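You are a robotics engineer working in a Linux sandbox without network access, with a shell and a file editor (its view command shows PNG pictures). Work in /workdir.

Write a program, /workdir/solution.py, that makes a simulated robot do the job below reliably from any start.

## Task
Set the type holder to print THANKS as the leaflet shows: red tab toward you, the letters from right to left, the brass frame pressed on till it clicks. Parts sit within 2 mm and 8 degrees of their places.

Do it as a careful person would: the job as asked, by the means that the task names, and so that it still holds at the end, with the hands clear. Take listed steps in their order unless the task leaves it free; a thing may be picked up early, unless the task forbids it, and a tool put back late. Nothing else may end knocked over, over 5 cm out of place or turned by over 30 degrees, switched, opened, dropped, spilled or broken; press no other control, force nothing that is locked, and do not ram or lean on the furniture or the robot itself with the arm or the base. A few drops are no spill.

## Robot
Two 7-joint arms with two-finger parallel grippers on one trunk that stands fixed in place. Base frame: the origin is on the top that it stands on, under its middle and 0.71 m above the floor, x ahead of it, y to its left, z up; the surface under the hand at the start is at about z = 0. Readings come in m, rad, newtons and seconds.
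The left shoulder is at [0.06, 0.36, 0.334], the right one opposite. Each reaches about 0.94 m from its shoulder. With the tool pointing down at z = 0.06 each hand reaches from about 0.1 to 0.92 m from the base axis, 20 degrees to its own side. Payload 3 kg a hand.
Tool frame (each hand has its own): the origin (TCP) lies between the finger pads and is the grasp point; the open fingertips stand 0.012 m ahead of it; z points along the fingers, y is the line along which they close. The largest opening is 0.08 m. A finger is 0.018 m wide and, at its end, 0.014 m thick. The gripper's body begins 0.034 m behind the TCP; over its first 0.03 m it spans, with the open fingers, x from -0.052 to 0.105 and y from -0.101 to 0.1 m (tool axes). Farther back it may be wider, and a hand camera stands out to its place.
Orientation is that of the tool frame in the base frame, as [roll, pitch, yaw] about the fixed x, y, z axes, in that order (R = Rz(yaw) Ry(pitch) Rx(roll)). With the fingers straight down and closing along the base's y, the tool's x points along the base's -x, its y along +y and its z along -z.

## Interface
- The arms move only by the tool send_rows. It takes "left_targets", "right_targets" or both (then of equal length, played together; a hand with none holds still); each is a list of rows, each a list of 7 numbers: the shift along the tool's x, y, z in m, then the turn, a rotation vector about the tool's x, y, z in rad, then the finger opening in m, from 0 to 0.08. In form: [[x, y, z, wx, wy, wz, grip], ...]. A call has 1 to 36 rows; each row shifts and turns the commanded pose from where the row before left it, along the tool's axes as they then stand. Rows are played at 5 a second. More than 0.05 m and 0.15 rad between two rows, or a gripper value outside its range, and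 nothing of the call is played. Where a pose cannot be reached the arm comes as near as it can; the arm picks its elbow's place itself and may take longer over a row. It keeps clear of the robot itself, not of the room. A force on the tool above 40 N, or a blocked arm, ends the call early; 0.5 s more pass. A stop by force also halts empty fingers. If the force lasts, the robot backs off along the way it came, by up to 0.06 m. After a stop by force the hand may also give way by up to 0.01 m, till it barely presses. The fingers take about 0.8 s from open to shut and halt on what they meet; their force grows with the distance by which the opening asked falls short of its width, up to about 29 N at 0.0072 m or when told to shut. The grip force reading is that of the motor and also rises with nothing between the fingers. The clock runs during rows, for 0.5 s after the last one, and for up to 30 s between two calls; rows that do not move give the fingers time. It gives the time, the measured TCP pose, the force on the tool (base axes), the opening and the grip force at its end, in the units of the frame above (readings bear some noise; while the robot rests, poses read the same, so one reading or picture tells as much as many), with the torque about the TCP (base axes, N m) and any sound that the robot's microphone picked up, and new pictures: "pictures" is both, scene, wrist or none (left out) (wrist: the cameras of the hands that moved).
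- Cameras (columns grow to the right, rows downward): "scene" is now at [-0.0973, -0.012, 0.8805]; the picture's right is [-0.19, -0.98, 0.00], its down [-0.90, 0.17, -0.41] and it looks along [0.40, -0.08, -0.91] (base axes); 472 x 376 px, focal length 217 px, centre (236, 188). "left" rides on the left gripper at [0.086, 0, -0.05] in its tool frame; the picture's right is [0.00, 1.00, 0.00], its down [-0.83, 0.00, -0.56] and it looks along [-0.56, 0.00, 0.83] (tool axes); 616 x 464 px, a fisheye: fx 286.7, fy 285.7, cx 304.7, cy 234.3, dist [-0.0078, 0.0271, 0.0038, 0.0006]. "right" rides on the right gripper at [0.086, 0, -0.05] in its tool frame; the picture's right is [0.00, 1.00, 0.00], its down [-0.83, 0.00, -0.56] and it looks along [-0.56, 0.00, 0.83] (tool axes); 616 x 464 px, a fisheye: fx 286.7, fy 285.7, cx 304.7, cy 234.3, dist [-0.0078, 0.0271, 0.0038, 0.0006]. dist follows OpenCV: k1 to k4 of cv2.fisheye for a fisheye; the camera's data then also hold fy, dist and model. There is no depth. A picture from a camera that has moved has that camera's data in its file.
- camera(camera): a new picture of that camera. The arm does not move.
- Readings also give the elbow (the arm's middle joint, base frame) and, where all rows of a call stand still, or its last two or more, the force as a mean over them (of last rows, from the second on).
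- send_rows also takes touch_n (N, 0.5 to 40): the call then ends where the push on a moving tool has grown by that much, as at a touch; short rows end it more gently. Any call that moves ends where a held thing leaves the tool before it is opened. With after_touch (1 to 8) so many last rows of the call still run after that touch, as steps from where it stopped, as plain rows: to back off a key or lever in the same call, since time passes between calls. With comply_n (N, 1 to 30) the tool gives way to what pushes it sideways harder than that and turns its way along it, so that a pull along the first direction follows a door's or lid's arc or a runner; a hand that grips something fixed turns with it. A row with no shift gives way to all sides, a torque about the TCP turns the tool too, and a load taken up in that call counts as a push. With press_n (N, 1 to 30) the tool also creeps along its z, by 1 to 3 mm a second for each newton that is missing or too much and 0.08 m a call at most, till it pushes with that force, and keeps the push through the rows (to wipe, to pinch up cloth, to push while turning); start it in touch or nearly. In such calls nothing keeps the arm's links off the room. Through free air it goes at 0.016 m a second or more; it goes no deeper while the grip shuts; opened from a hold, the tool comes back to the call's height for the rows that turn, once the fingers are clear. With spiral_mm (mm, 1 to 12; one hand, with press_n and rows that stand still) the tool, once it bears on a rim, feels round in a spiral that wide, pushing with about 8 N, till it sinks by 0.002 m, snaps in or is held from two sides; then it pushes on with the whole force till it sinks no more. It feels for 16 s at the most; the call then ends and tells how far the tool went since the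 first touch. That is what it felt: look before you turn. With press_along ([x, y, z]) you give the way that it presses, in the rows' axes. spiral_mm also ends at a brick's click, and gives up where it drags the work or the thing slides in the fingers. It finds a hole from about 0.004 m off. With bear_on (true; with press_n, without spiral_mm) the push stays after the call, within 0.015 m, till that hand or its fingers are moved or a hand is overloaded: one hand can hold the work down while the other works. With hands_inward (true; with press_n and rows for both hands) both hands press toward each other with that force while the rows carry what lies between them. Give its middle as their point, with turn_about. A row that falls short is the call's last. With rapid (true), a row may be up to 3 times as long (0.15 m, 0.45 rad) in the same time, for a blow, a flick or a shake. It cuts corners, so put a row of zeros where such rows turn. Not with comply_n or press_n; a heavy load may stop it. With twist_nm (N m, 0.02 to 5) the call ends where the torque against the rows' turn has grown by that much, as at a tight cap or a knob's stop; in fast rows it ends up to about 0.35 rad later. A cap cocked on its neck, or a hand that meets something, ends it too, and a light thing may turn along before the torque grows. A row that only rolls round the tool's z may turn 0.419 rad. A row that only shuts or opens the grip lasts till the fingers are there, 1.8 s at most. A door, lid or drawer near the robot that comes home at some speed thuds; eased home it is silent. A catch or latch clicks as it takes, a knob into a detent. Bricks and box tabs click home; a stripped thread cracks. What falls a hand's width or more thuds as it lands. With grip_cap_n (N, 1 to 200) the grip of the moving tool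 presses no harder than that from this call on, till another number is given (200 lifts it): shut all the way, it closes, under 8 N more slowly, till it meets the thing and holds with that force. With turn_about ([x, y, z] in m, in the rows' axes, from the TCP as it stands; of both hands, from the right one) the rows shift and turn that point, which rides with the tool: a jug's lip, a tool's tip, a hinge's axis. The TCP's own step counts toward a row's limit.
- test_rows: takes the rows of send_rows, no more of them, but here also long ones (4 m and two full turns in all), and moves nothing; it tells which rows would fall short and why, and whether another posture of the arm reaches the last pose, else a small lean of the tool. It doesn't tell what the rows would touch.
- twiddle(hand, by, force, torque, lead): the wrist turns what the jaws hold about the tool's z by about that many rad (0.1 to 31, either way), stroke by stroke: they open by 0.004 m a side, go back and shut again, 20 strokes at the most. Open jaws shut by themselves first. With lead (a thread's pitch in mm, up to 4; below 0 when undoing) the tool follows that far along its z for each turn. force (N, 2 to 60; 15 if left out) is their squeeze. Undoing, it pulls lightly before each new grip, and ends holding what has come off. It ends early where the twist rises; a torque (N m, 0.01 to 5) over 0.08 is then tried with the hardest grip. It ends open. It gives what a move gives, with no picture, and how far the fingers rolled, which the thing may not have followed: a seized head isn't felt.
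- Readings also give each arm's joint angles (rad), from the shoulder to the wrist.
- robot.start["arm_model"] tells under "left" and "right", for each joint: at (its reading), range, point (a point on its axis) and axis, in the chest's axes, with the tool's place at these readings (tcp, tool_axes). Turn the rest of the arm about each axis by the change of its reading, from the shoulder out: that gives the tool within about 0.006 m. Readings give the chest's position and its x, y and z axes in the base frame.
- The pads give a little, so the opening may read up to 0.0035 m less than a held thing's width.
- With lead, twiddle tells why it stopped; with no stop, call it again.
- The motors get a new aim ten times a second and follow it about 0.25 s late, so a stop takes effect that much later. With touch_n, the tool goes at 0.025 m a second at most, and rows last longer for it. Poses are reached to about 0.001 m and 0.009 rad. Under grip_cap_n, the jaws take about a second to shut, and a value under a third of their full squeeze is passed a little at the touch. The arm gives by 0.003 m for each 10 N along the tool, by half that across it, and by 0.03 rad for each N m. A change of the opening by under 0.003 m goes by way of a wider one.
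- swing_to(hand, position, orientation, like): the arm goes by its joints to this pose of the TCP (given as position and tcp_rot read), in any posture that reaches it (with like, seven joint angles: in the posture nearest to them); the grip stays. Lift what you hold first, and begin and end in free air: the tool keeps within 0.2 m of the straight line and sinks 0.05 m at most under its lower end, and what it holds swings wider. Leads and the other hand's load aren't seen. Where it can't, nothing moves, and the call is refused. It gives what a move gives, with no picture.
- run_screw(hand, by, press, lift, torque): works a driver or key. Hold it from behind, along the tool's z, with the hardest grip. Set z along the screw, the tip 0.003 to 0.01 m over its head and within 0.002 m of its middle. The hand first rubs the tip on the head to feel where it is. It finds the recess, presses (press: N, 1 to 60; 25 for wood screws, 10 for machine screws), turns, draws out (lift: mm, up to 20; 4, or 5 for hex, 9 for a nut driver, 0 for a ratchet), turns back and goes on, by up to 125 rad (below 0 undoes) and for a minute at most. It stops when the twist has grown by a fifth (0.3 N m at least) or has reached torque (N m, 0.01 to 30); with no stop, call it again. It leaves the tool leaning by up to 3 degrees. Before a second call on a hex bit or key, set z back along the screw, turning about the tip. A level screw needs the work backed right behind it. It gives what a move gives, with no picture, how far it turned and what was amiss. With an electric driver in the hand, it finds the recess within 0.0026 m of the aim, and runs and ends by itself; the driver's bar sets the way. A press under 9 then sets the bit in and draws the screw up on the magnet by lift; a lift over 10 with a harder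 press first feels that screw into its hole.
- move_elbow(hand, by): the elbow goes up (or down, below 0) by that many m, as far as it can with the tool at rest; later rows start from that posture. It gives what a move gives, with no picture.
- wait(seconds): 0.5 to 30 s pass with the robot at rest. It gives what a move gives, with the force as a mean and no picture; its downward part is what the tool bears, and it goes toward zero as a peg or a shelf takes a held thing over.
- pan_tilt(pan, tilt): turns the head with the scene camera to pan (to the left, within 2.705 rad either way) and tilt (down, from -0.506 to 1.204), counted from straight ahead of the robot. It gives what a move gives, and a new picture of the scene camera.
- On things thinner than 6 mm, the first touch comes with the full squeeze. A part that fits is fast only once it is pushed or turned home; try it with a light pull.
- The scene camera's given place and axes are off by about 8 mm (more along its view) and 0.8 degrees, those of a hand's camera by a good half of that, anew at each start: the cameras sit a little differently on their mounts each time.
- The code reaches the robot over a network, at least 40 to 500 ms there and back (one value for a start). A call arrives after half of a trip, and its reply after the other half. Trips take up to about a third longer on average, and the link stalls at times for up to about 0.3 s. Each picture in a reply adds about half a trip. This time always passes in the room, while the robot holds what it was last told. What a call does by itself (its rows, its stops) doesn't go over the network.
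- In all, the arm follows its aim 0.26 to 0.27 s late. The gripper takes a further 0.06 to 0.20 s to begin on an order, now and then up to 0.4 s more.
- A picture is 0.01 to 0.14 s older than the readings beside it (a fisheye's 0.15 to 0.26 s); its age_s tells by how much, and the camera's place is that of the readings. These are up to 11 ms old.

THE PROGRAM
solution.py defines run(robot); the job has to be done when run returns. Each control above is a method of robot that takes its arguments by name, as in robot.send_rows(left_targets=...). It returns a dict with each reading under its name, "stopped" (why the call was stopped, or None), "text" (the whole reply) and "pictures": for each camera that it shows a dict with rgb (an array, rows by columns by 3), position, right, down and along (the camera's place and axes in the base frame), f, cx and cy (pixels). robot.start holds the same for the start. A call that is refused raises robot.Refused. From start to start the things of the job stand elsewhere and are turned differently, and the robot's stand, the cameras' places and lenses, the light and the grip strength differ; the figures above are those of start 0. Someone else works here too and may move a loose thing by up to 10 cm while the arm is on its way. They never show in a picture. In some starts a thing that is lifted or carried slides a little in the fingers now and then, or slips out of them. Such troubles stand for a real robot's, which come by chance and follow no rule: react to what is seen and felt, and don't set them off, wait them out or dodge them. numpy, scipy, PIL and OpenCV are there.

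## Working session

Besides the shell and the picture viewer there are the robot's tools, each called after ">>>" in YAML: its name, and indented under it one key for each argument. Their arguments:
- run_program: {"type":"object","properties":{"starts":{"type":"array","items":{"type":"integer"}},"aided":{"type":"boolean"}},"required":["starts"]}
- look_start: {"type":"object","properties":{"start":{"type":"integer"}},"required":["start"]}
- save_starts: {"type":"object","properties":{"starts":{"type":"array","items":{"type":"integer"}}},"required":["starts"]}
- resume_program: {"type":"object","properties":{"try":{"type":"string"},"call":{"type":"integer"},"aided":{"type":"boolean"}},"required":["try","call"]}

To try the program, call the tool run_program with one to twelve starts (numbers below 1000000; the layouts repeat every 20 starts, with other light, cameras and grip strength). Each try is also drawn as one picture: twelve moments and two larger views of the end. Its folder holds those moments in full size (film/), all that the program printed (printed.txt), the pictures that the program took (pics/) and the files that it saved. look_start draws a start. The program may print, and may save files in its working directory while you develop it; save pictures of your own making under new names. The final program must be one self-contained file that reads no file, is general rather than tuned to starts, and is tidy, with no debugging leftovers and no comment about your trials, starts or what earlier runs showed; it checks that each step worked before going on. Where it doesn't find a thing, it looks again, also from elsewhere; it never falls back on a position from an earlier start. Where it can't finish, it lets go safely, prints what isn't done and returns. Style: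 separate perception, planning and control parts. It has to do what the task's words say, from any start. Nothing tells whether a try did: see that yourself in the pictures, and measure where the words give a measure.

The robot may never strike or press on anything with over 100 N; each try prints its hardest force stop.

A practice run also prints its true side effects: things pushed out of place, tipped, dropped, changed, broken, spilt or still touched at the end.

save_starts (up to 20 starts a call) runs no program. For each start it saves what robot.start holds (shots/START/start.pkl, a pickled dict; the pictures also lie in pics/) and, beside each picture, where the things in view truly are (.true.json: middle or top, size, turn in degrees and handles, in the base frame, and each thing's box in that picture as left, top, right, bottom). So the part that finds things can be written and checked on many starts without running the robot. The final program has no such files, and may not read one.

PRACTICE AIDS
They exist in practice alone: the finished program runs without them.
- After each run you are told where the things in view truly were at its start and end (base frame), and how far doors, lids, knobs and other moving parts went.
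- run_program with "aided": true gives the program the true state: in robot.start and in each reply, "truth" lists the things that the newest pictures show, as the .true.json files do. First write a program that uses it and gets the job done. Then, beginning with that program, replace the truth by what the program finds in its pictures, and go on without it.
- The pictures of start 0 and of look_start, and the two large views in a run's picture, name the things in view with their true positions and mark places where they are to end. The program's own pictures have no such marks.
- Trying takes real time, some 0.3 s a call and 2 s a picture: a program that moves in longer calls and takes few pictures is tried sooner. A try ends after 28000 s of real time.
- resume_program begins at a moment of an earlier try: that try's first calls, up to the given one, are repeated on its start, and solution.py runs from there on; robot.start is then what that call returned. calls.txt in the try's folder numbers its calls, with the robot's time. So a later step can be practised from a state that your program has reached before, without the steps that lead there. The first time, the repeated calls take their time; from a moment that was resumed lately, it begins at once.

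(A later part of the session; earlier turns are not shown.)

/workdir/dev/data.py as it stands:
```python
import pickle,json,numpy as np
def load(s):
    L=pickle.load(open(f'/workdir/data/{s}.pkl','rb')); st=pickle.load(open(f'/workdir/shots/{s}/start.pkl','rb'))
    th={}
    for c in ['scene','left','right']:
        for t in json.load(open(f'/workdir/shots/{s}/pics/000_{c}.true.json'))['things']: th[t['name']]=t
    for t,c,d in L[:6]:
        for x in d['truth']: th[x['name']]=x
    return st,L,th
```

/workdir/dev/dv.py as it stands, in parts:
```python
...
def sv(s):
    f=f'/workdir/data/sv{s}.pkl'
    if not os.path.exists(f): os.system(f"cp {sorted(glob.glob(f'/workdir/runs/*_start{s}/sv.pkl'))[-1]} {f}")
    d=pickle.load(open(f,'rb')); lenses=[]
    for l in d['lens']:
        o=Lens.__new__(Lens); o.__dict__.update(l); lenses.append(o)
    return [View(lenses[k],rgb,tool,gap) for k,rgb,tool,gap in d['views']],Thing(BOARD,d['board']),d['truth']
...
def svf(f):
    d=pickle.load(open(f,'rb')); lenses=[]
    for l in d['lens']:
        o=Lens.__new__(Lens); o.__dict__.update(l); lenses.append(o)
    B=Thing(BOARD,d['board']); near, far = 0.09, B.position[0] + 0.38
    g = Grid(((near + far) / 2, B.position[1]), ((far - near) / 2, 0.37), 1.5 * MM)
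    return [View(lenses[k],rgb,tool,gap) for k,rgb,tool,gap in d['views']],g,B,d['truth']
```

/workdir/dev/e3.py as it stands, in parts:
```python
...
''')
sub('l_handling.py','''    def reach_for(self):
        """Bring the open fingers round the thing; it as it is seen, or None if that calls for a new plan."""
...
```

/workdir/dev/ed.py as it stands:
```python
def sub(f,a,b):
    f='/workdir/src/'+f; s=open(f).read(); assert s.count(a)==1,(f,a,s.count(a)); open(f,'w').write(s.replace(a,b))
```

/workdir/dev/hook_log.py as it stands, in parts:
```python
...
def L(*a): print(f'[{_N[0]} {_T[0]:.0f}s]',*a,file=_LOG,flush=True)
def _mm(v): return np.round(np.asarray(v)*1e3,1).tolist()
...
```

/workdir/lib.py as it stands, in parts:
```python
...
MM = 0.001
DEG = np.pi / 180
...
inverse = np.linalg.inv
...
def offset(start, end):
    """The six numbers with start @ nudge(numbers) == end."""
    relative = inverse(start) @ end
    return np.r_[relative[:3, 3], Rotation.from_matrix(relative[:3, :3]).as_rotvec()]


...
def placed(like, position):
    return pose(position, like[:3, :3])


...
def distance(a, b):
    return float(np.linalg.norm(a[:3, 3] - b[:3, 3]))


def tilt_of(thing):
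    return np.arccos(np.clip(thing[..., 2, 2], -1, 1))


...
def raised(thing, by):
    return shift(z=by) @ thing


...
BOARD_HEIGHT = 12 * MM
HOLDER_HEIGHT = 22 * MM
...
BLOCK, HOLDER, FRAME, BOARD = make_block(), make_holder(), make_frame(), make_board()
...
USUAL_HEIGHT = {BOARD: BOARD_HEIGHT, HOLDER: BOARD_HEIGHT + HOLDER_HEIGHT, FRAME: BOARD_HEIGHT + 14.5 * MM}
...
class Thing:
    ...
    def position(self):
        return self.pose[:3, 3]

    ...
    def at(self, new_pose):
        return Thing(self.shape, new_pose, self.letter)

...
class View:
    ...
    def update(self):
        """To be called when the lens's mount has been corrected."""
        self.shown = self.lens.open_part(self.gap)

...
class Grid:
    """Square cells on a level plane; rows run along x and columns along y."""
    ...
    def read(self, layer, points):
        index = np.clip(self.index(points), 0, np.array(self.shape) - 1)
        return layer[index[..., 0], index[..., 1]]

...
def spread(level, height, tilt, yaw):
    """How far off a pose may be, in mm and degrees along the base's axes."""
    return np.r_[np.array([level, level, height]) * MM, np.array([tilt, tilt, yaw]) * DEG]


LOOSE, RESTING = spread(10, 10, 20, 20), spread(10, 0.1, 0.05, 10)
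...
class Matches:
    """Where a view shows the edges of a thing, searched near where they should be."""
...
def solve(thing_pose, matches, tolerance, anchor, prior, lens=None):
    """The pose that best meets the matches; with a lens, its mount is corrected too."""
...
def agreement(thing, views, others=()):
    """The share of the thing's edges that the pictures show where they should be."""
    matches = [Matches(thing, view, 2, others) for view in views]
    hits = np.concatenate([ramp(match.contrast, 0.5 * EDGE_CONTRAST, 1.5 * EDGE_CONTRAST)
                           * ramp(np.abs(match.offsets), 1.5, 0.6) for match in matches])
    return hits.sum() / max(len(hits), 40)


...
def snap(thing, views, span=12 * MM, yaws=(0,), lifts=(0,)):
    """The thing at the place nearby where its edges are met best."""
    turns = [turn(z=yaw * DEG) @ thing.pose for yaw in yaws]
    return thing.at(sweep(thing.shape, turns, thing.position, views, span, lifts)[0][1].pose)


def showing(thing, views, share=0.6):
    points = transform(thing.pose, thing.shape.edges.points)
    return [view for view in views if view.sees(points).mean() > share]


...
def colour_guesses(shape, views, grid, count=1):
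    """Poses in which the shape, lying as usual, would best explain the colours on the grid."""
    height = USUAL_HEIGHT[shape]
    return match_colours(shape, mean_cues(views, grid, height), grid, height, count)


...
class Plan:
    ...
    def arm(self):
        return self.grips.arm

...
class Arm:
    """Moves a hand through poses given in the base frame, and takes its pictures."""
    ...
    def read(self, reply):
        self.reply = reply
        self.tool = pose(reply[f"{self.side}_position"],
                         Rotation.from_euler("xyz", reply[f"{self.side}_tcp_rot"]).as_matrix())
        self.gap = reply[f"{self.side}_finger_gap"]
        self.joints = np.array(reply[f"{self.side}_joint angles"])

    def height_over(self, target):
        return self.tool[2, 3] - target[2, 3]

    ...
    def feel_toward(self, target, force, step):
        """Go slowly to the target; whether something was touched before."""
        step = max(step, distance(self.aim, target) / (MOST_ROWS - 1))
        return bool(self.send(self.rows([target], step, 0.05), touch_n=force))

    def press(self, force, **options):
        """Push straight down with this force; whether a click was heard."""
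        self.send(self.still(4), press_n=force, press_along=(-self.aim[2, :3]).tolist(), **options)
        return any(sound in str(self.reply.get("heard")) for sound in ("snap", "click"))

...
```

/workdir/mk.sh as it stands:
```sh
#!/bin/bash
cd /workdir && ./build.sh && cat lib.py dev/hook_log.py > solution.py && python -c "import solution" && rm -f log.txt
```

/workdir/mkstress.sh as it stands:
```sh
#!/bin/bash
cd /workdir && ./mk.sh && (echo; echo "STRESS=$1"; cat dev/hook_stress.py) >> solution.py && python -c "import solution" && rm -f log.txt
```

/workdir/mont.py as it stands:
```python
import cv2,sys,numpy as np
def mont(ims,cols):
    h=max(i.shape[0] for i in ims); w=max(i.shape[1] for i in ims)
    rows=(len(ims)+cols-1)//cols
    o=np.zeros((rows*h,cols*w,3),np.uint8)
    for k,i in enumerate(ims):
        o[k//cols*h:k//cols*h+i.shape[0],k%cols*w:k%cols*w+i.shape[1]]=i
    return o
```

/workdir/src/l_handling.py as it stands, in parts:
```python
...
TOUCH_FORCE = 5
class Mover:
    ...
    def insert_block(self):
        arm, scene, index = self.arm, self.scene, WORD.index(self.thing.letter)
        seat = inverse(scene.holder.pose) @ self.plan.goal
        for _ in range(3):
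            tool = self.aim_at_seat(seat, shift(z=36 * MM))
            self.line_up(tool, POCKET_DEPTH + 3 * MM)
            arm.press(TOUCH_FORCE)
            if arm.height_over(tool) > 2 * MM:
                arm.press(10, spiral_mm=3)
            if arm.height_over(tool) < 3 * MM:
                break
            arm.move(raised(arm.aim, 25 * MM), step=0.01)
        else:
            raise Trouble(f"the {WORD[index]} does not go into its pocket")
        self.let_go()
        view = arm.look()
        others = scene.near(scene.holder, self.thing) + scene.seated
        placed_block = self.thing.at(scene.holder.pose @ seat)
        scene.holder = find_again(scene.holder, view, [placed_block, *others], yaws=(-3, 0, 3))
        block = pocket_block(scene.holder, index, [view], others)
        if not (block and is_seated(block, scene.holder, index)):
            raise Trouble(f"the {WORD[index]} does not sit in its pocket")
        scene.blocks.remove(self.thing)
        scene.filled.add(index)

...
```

View /workdir/v/a.png

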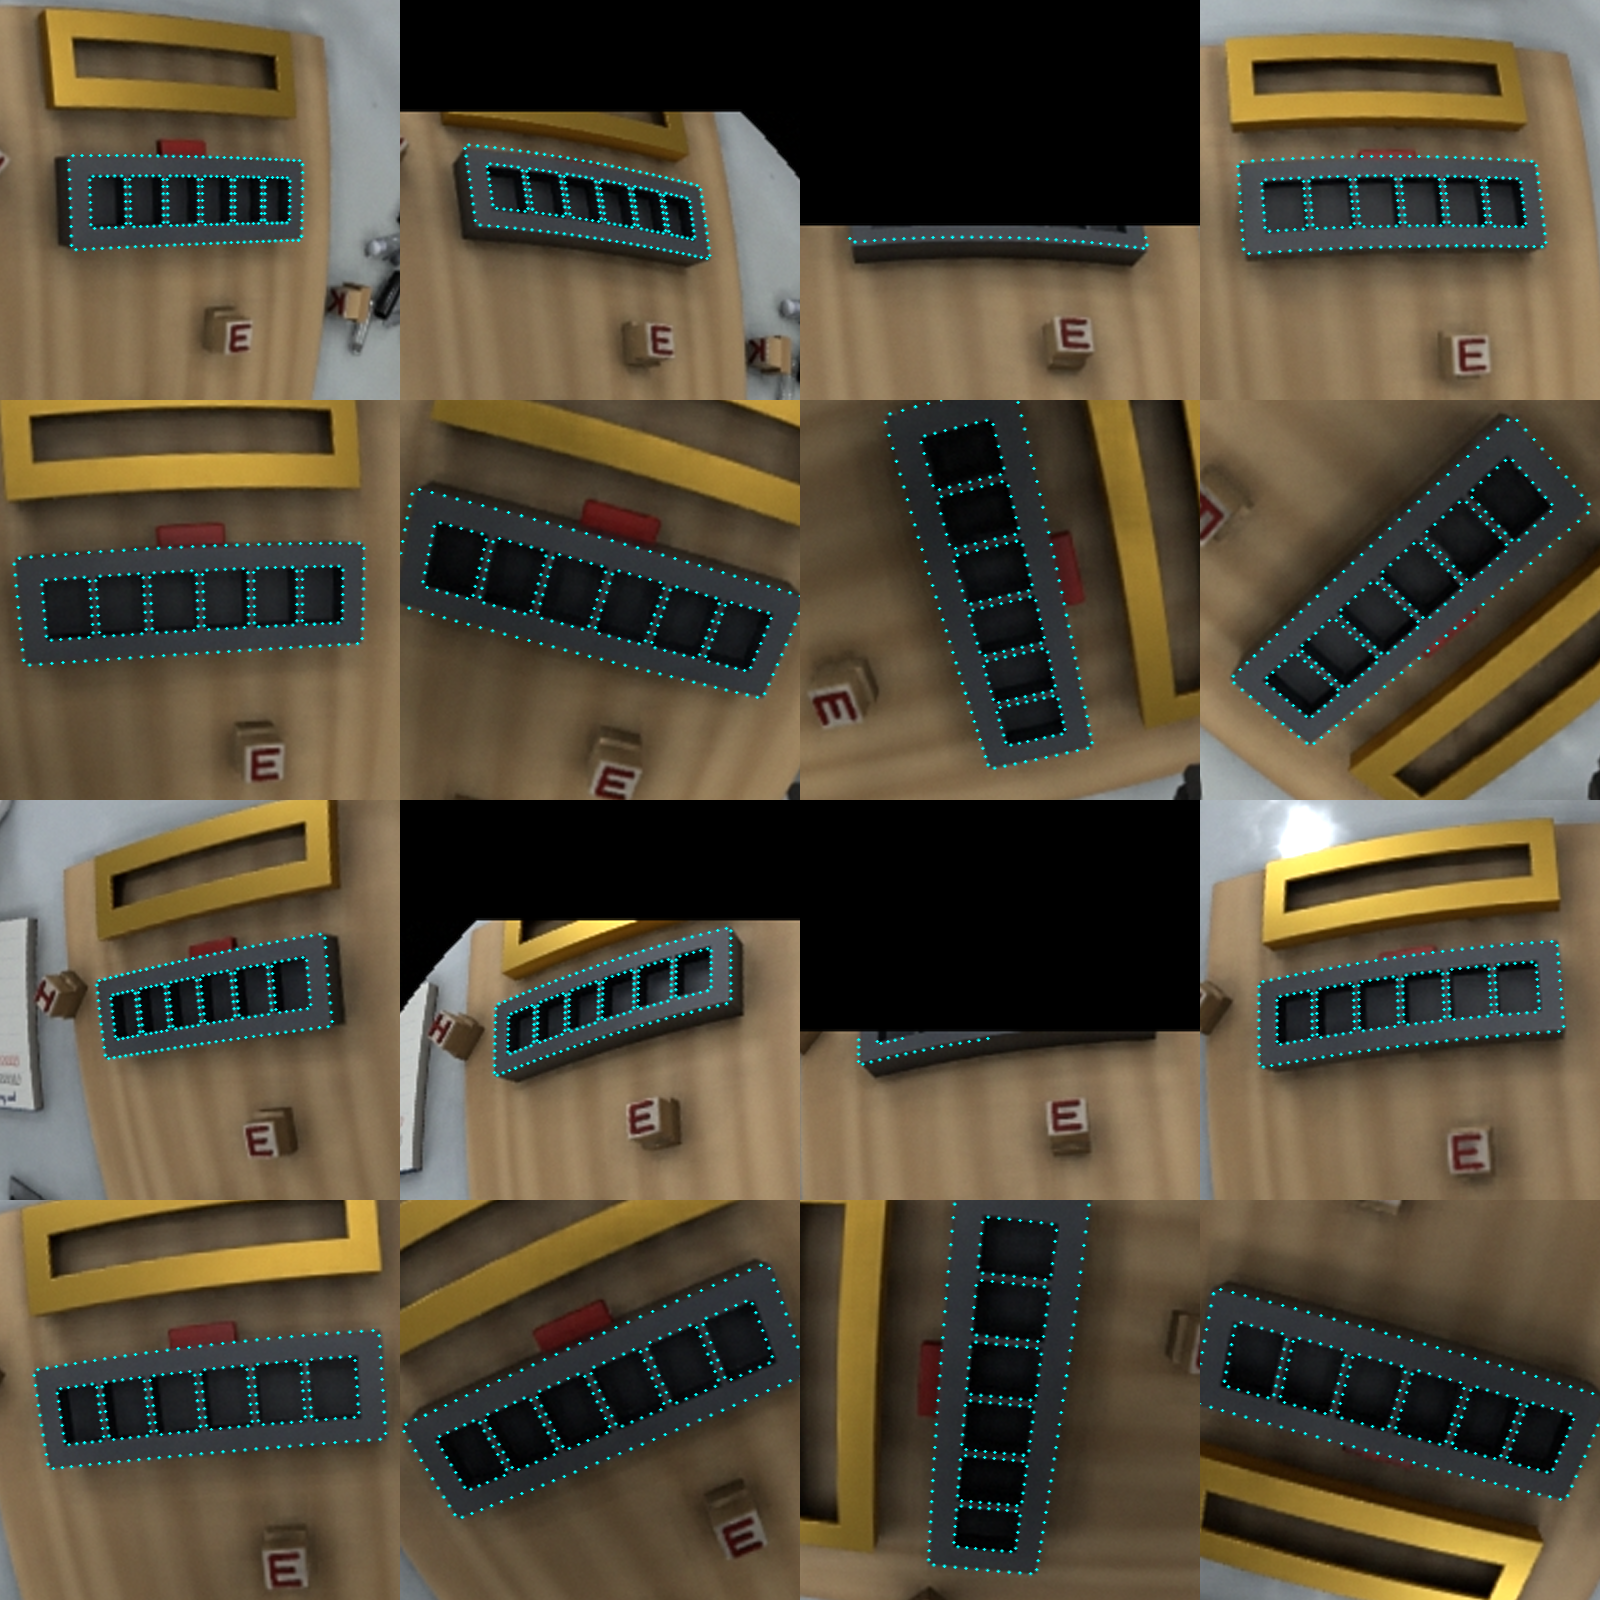

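```bash
cd /workdir/dev; export OMP_NUM_THREADS=1; cat > t30.py <<'E'
from dv import *
import sys
U=np.r_[[1e3]*3,[1/DEG]*3]
def cal(lens,holder,views,log):
    usable = showing(holder, views, 0.4)
    holder = snap(holder, usable, yaws=range(-4, 5, 2))
    guesses = [snap(holder, [view], 36 * MM, (-1.5, 0, 1.5)) for view in usable]
    anchor, prior = holder.pose, LOOSE
    for stage, reach in enumerate((3, 4, 3, 2, 2, 2, 2)):
        matches = [Matches(guess, view, reach) for guess, view in zip(guesses, usable)]
        holder = holder.at(solve(holder.pose, matches, reach / 4 if stage else 10, anchor, prior, lens))
        guesses = [holder] * len(usable)
        on_board = raised(holder.pose, USUAL_HEIGHT[HOLDER] - holder.position[2])
        if log or stage in (3,6): print('  ',stage,holder.position*1e3,'tilt %.2f'%(tilt_of(holder.pose)/DEG),offset(lens.given_mount,lens.mount)*U, np.round([agreement(holder, [view]) for view in usable],2))
        if stage == 3 and distance(on_board, holder.pose) < 3 * MM and tilt_of(holder.pose) < DEG:
            anchor, prior = on_board, spread(10, 0.05, 20, 20)
for run in sys.argv[2:]:
    V,g,B,tr=svf(f'/workdir/runs/{run}/sv.pkl'); print(run,tr['type holder']['centre'],tr['type holder']['foot_top_z'])
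    for l in dict.fromkeys(v.lens for v in V):
        own=[v for v in V if v.lens is l]; l.mount=l.given_mount; l.calibrated=False; [v.update() for v in own]
        H=Thing(HOLDER,colour_guesses(HOLDER,own[:5],Grid(B.position,.3,.003))[0]); cal(l,H,own,int(sys.argv[1]))
E
python t30.py 1 040_start80; python t30.py 0 040_start8{1,2,3,4,5,6,7,8,9} | cut -c1-125
```

```text
040_start80 [0.23, -0.052, 0.023] [0.012, 0.034]
   0 [235.344 -52.298  34.123] tilt 0.21 [ 1.241 -4.186 -4.898 -0.026 -0.019  0.017] [0.99 0.99 0.99 0.95 0.99 0.98 0.98]
   1 [235.348 -52.278  34.731] tilt 0.34 [ 1.431 -4.074 -5.762 -0.042 -0.069  0.013] [0.99 0.99 0.99 0.95 0.99 0.98 0.98]
   2 [235.346 -52.28   34.761] tilt 0.36 [ 1.438 -4.081 -5.805 -0.044 -0.071  0.012] [0.99 0.99 0.99 0.95 0.99 0.99 0.98]
   3 [235.348 -52.281  34.814] tilt 0.36 [ 1.439 -4.073 -5.854 -0.045 -0.072  0.009] [0.99 0.99 0.99 0.95 0.99 0.99 0.98]
   4 [235.341 -52.264  34.001] tilt 0.35 [ 1.346 -4.457 -5.032 -0.079 -0.047  0.02 ] [0.99 1.   0.99 0.95 0.99 0.98 0.98]
   5 [235.34  -52.262  34.001] tilt 0.35 [ 1.342 -4.463 -5.028 -0.08  -0.045  0.019] [0.99 0.99 0.99 0.95 0.99 0.98 0.98]
   6 [235.34  -52.263  34.001] tilt 0.36 [ 1.347 -4.459 -5.03  -0.079 -0.047  0.02 ] [0.99 1.   0.99 0.95 0.99 0.98 0.98]
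   0 [235.261 -52.169  37.135] tilt 0.18 [ 1.425  0.928 -2.147 -0.072 -0.115  0.334] [1.   1.   0.99 0.99 1.   0.98 0.98]
   1 [235.264 -52.167  37.206] tilt 0.18 [ 1.393  0.937 -2.241 -0.074 -0.106  0.331] [1.   1.   0.99 0.99 1.   0.98 0.98]
   2 [235.261 -52.169  37.256] tilt 0.19 [ 1.382  0.969 -2.299 -0.07  -0.103  0.334] [1.   1.   0.99 0.99 1.   0.98 0.98]
   3 [235.259 -52.173  37.25 ] tilt 0.19 [ 1.387  0.963 -2.293 -0.071 -0.103  0.335] [1.   1.   0.99 0.99 1.   0.98 0.98]
   4 [235.26  -52.173  37.276] tilt 0.19 [ 1.379  0.974 -2.323 -0.07  -0.101  0.335] [1.   1.   0.99 0.99 1.   0.98 0.98]
   5 [235.261 -52.173  37.271] tilt 0.19 [ 1.382  0.973 -2.317 -0.07  -0.102  0.335] [1.   1.   0.99 0.99 1.   0.98 0.98]
   6 [235.261 -52.173  37.272] tilt 0.19 [ 1.38   0.972 -2.32  -0.07  -0.102  0.335] [1.   1.   0.99 0.99 1.   0.98 0.98]
040_start81 [0.234, -0.063, 0.023] [0.012, 0.034]
   3 [238.493 -63.358  35.451] tilt 0.28 [ 3.706 -4.045 -8.955 -0.055 -0.571 -0.067] [1.   0.99 0.99 0.98 1.   0.96 0.99]
   6 [238.604 -63.334  34.003] tilt 0.27 [ 3.417 -4.653 -7.471 -0.12  -0.513 -0.035] [1.   0.99 0.99 0.98 0.99 0.96 0.99]
   3 [238.563 -63.177  33.661] tilt 0.21 [-3.676  2.214 -3.532 -0.062  0.376 -0.011] [1.   0.99 0.99 0.96 1.   0.98 0.99]
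   6 [238.565 -63.174  33.999] tilt 0.21 [-3.714  2.373 -3.876 -0.048  0.386 -0.006] [1.   0.99 0.99 0.96 1.   0.99 0.99]
040_start82 [0.245, 0.06, 0.023] [0.012, 0.034]
   3 [249.808  60.055  36.204] tilt 0.10 [-0.541  0.945 -8.525  0.042  0.154  0.082] [1.   0.99 0.99 0.97 1.   0.98 0.99]
   6 [249.793  60.097  34.003] tilt 0.14 [-0.739 -0.094 -6.348 -0.046  0.204  0.117] [1.   1.   0.99 0.98 1.   0.98 0.99]
   3 [249.815  60.046  35.125] tilt 0.20 [-1.464 -0.953  8.234  0.208 -0.427 -0.084] [0.99 0.99 1.   0.97 0.99 0.99 0.99]
   6 [249.906  60.033  34.003] tilt 0.17 [-1.216 -1.46   9.373  0.145 -0.478 -0.113] [0.99 0.99 1.   0.97 0.99 0.99 0.99]
040_start83 [0.254, -0.125, 0.023] [0.012, 0.034]
   3 [ 258.825 -125.063   33.153] tilt 0.48 [-2.032 -1.595  2.276  0.261 -0.623 -0.07 ] [0.94 0.98 0.97 0.95 0.96 0.95 0.96]
   6 [ 258.734 -125.055   33.998] tilt 0.50 [-1.839 -1.49   1.415  0.267 -0.66  -0.074] [0.94 0.98 0.97 0.95 0.96 0.95 0.96]
   3 [ 259.157 -125.1     32.856] tilt 0.36 [ 1.554 -2.899  0.967  0.176 -0.539  0.171] [0.99 0.95 0.97 0.97 0.95 0.99 0.97 0
   6 [ 259.157 -125.082   33.998] tilt 0.41 [ 1.532 -2.467 -0.152  0.195 -0.534  0.193] [0.99 0.95 0.97 0.97 0.95 0.99 0.97 0
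040_start84 [0.248, -0.045, 0.023] [0.012, 0.034]
   3 [253.33  -45.547  33.752] tilt 0.40 [ 1.316 -2.463 -0.547 -0.675 -0.21  -0.514] [1.   0.99 0.99 0.92 0.98 0.99 0.99]
   6 [253.333 -45.552  34.   ] tilt 0.40 [ 1.355 -2.345 -0.802 -0.664 -0.22  -0.517] [1.   1.   0.99 0.92 0.98 0.99 0.99]
   3 [253.574 -45.793  32.601] tilt 0.15 [-0.837 -4.364 -2.949 -0.834 -0.06  -0.498] [1.   1.   0.99 0.98 0.99 1.   0.99]
   6 [253.59  -45.765  33.998] tilt 0.14 [-0.999 -3.712 -4.366 -0.778 -0.018 -0.477] [1.   1.   0.99 0.98 0.99 1.   0.99]
040_start85 [0.306, 0.18, 0.023] [0.012, 0.034]
   3 [311.095 178.791  34.683] tilt 0.49 [ 3.287  1.576 -1.78  -0.478  0.486 -0.205] [1.   1.   0.99 0.98 0.95 0.99 0.96 0.99
   6 [311.091 178.799  34.001] tilt 0.46 [ 3.28   1.32  -1.117 -0.49   0.487 -0.193] [1.   1.   0.99 0.98 0.95 0.99 0.96 0.99
   3 [311.024 178.882  33.145] tilt 0.35 [ 4.913  1.859 -8.008 -0.13   0.445  0.029] [0.96 0.98 1.   0.99 0.96 0.99 0.99 1.  
   6 [310.869 178.859  33.997] tilt 0.45 [ 4.654  1.829 -8.93  -0.144  0.486  0.043] [0.95 0.98 1.   0.99 0.96 0.99 0.99 1.  
040_start86 [0.245, 0.01, 0.023] [0.012, 0.034]
   3 [249.827   9.898  33.28 ] tilt 0.23 [ 5.359 -0.953 -2.461 -0.234  0.108  0.502] [1.   0.99 1.   0.93 1.   1.   0.99]
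   6 [249.838   9.885  33.999] tilt 0.22 [ 5.436 -0.629 -3.192 -0.208  0.087  0.492] [1.   0.99 1.   0.93 1.   1.   0.99]
   3 [250.023   9.87   35.547] tilt 0.28 [ 2.225 -1.973  0.574  0.058  0.259  0.061] [1.   0.99 0.99 0.94 0.99 0.97 0.98]
   6 [250.02    9.839  34.002] tilt 0.26 [ 2.405 -2.68   2.146 -0.002  0.213  0.036] [1.   0.99 0.99 0.95 0.99 0.97 0.97]
040_start87 [0.245, 0.06, 0.023] [0.012, 0.034]
   3 [250.002  59.991  33.94 ] tilt 0.61 [ 2.463  0.632  6.145 -0.02  -0.005 -0.494] [0.96 0.97 0.99 0.94 0.98 0.97 0.99]
   6 [250.001  59.99   34.   ] tilt 0.61 [ 2.475  0.664  6.081 -0.016 -0.008 -0.495] [0.96 0.97 0.99 0.94 0.98 0.97 0.99]
   3 [249.726  59.947  36.335] tilt 0.37 [-7.766  1.585  4.256 -0.463 -0.157  0.106] [1.   0.99 0.97 0.97 0.99 0.98 0.98]
   6 [249.914  59.925  34.005] tilt 0.29 [-7.284  0.538  6.561 -0.588 -0.253  0.048] [1.   0.99 0.96 0.97 0.99 0.98 0.98]
040_start88 [0.291, 0.006, 0.023] [0.012, 0.034]
   3 [295.735   5.419  33.631] tilt 0.47 [ 1.573  3.212  7.066 -0.165 -0.225 -0.033] [0.98 0.98 0.99 0.96 0.99 0.98 0.97]
   6 [295.744   5.413  33.999] tilt 0.45 [ 1.622  3.39   6.702 -0.148 -0.238 -0.036] [0.98 0.98 0.98 0.96 0.99 0.98 0.97]
   3 [295.747   5.358  33.675] tilt 0.19 [ 1.254  5.526 -0.465  0.204  0.412 -0.001] [1.   0.99 1.   0.99 1.   0.99 0.96]
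   6 [295.752   5.363  33.999] tilt 0.19 [ 1.221  5.674 -0.792  0.217  0.421  0.003] [1.   0.99 1.   0.99 1.   0.99 0.96]
040_start89 [0.307, -0.003, 0.023] [0.012, 0.034]
   3 [311.467  -2.721  34.055] tilt 0.35 [-3.269 -2.001  5.162 -0.484 -0.17   0.038] [1.   1.   0.99 0.93 1.   0.99 0.99]
   6 [311.469  -2.721  34.   ] tilt 0.34 [-3.281 -2.034  5.214 -0.488 -0.167  0.039] [1.   0.99 0.99 0.93 1.   0.99 0.99]
   3 [311.446  -2.607  34.303] tilt 0.31 [ 0.457  2.712 -0.87  -0.096 -0.126 -0.481] [1.   1.   0.99 0.97 0.99 0.99 0.99]
   6 [311.444  -2.614  34.001] tilt 0.31 [ 0.498  2.572 -0.558 -0.108 -0.137 -0.486] [1.   1.   0.99 0.97 0.99 0.99 0.99]
```

```bash
cd /workdir/dev; python - <<'E'
from ed import sub
sub('e_search.py','''        on_board = raised(holder.pose, USUAL_HEIGHT[HOLDER] - holder.position[2])
        if stage == 3 and distance(on_board, holder.pose) < 3 * MM and tilt_of(holder.pose) < DEG:
            anchor, prior = on_board, spread(10, 0.05, 20, 20)
''','''        if stage == 3 and tilt_of(holder.pose) < 1.5 * DEG:
            # A level holder stands on the table or on the board, which tells its height exactly.
            floor = BOARD_HEIGHT * (holder.position[2] > HOLDER_HEIGHT + BOARD_HEIGHT / 2)
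            anchor = placed(holder.pose, [*holder.position[:2], floor + HOLDER_HEIGHT])
            prior = spread(10, 0.05, 20, 20)
''')
sub('l_handling.py','''            arm.press(TOUCH_FORCE)
            if arm.height_over(tool) > 2 * MM:
''','''            arm.feel_toward(arm.aim @ inverse(arm.tool) @ raised(tool, -3 * MM), TOUCH_FORCE, MM)
            if arm.height_over(tool) > 2 * MM:
''')
s=open('hook_log.py').read()
s+='''
_ft=Arm.feel_toward
def _feel(s,t,f,step):
    r=_ft(s,t,f,step)
    if f==TOUCH_FORCE and step==MM: L('  felt',r,_mm(s.tool[:3,3]-s._seat[:3,3]))
    return r
Arm.feel_toward=_feel
'''
open('hook_log.py','w').write(s)
E
cd ..; ./mkstress.sh 3
```

```text
(no output)
```

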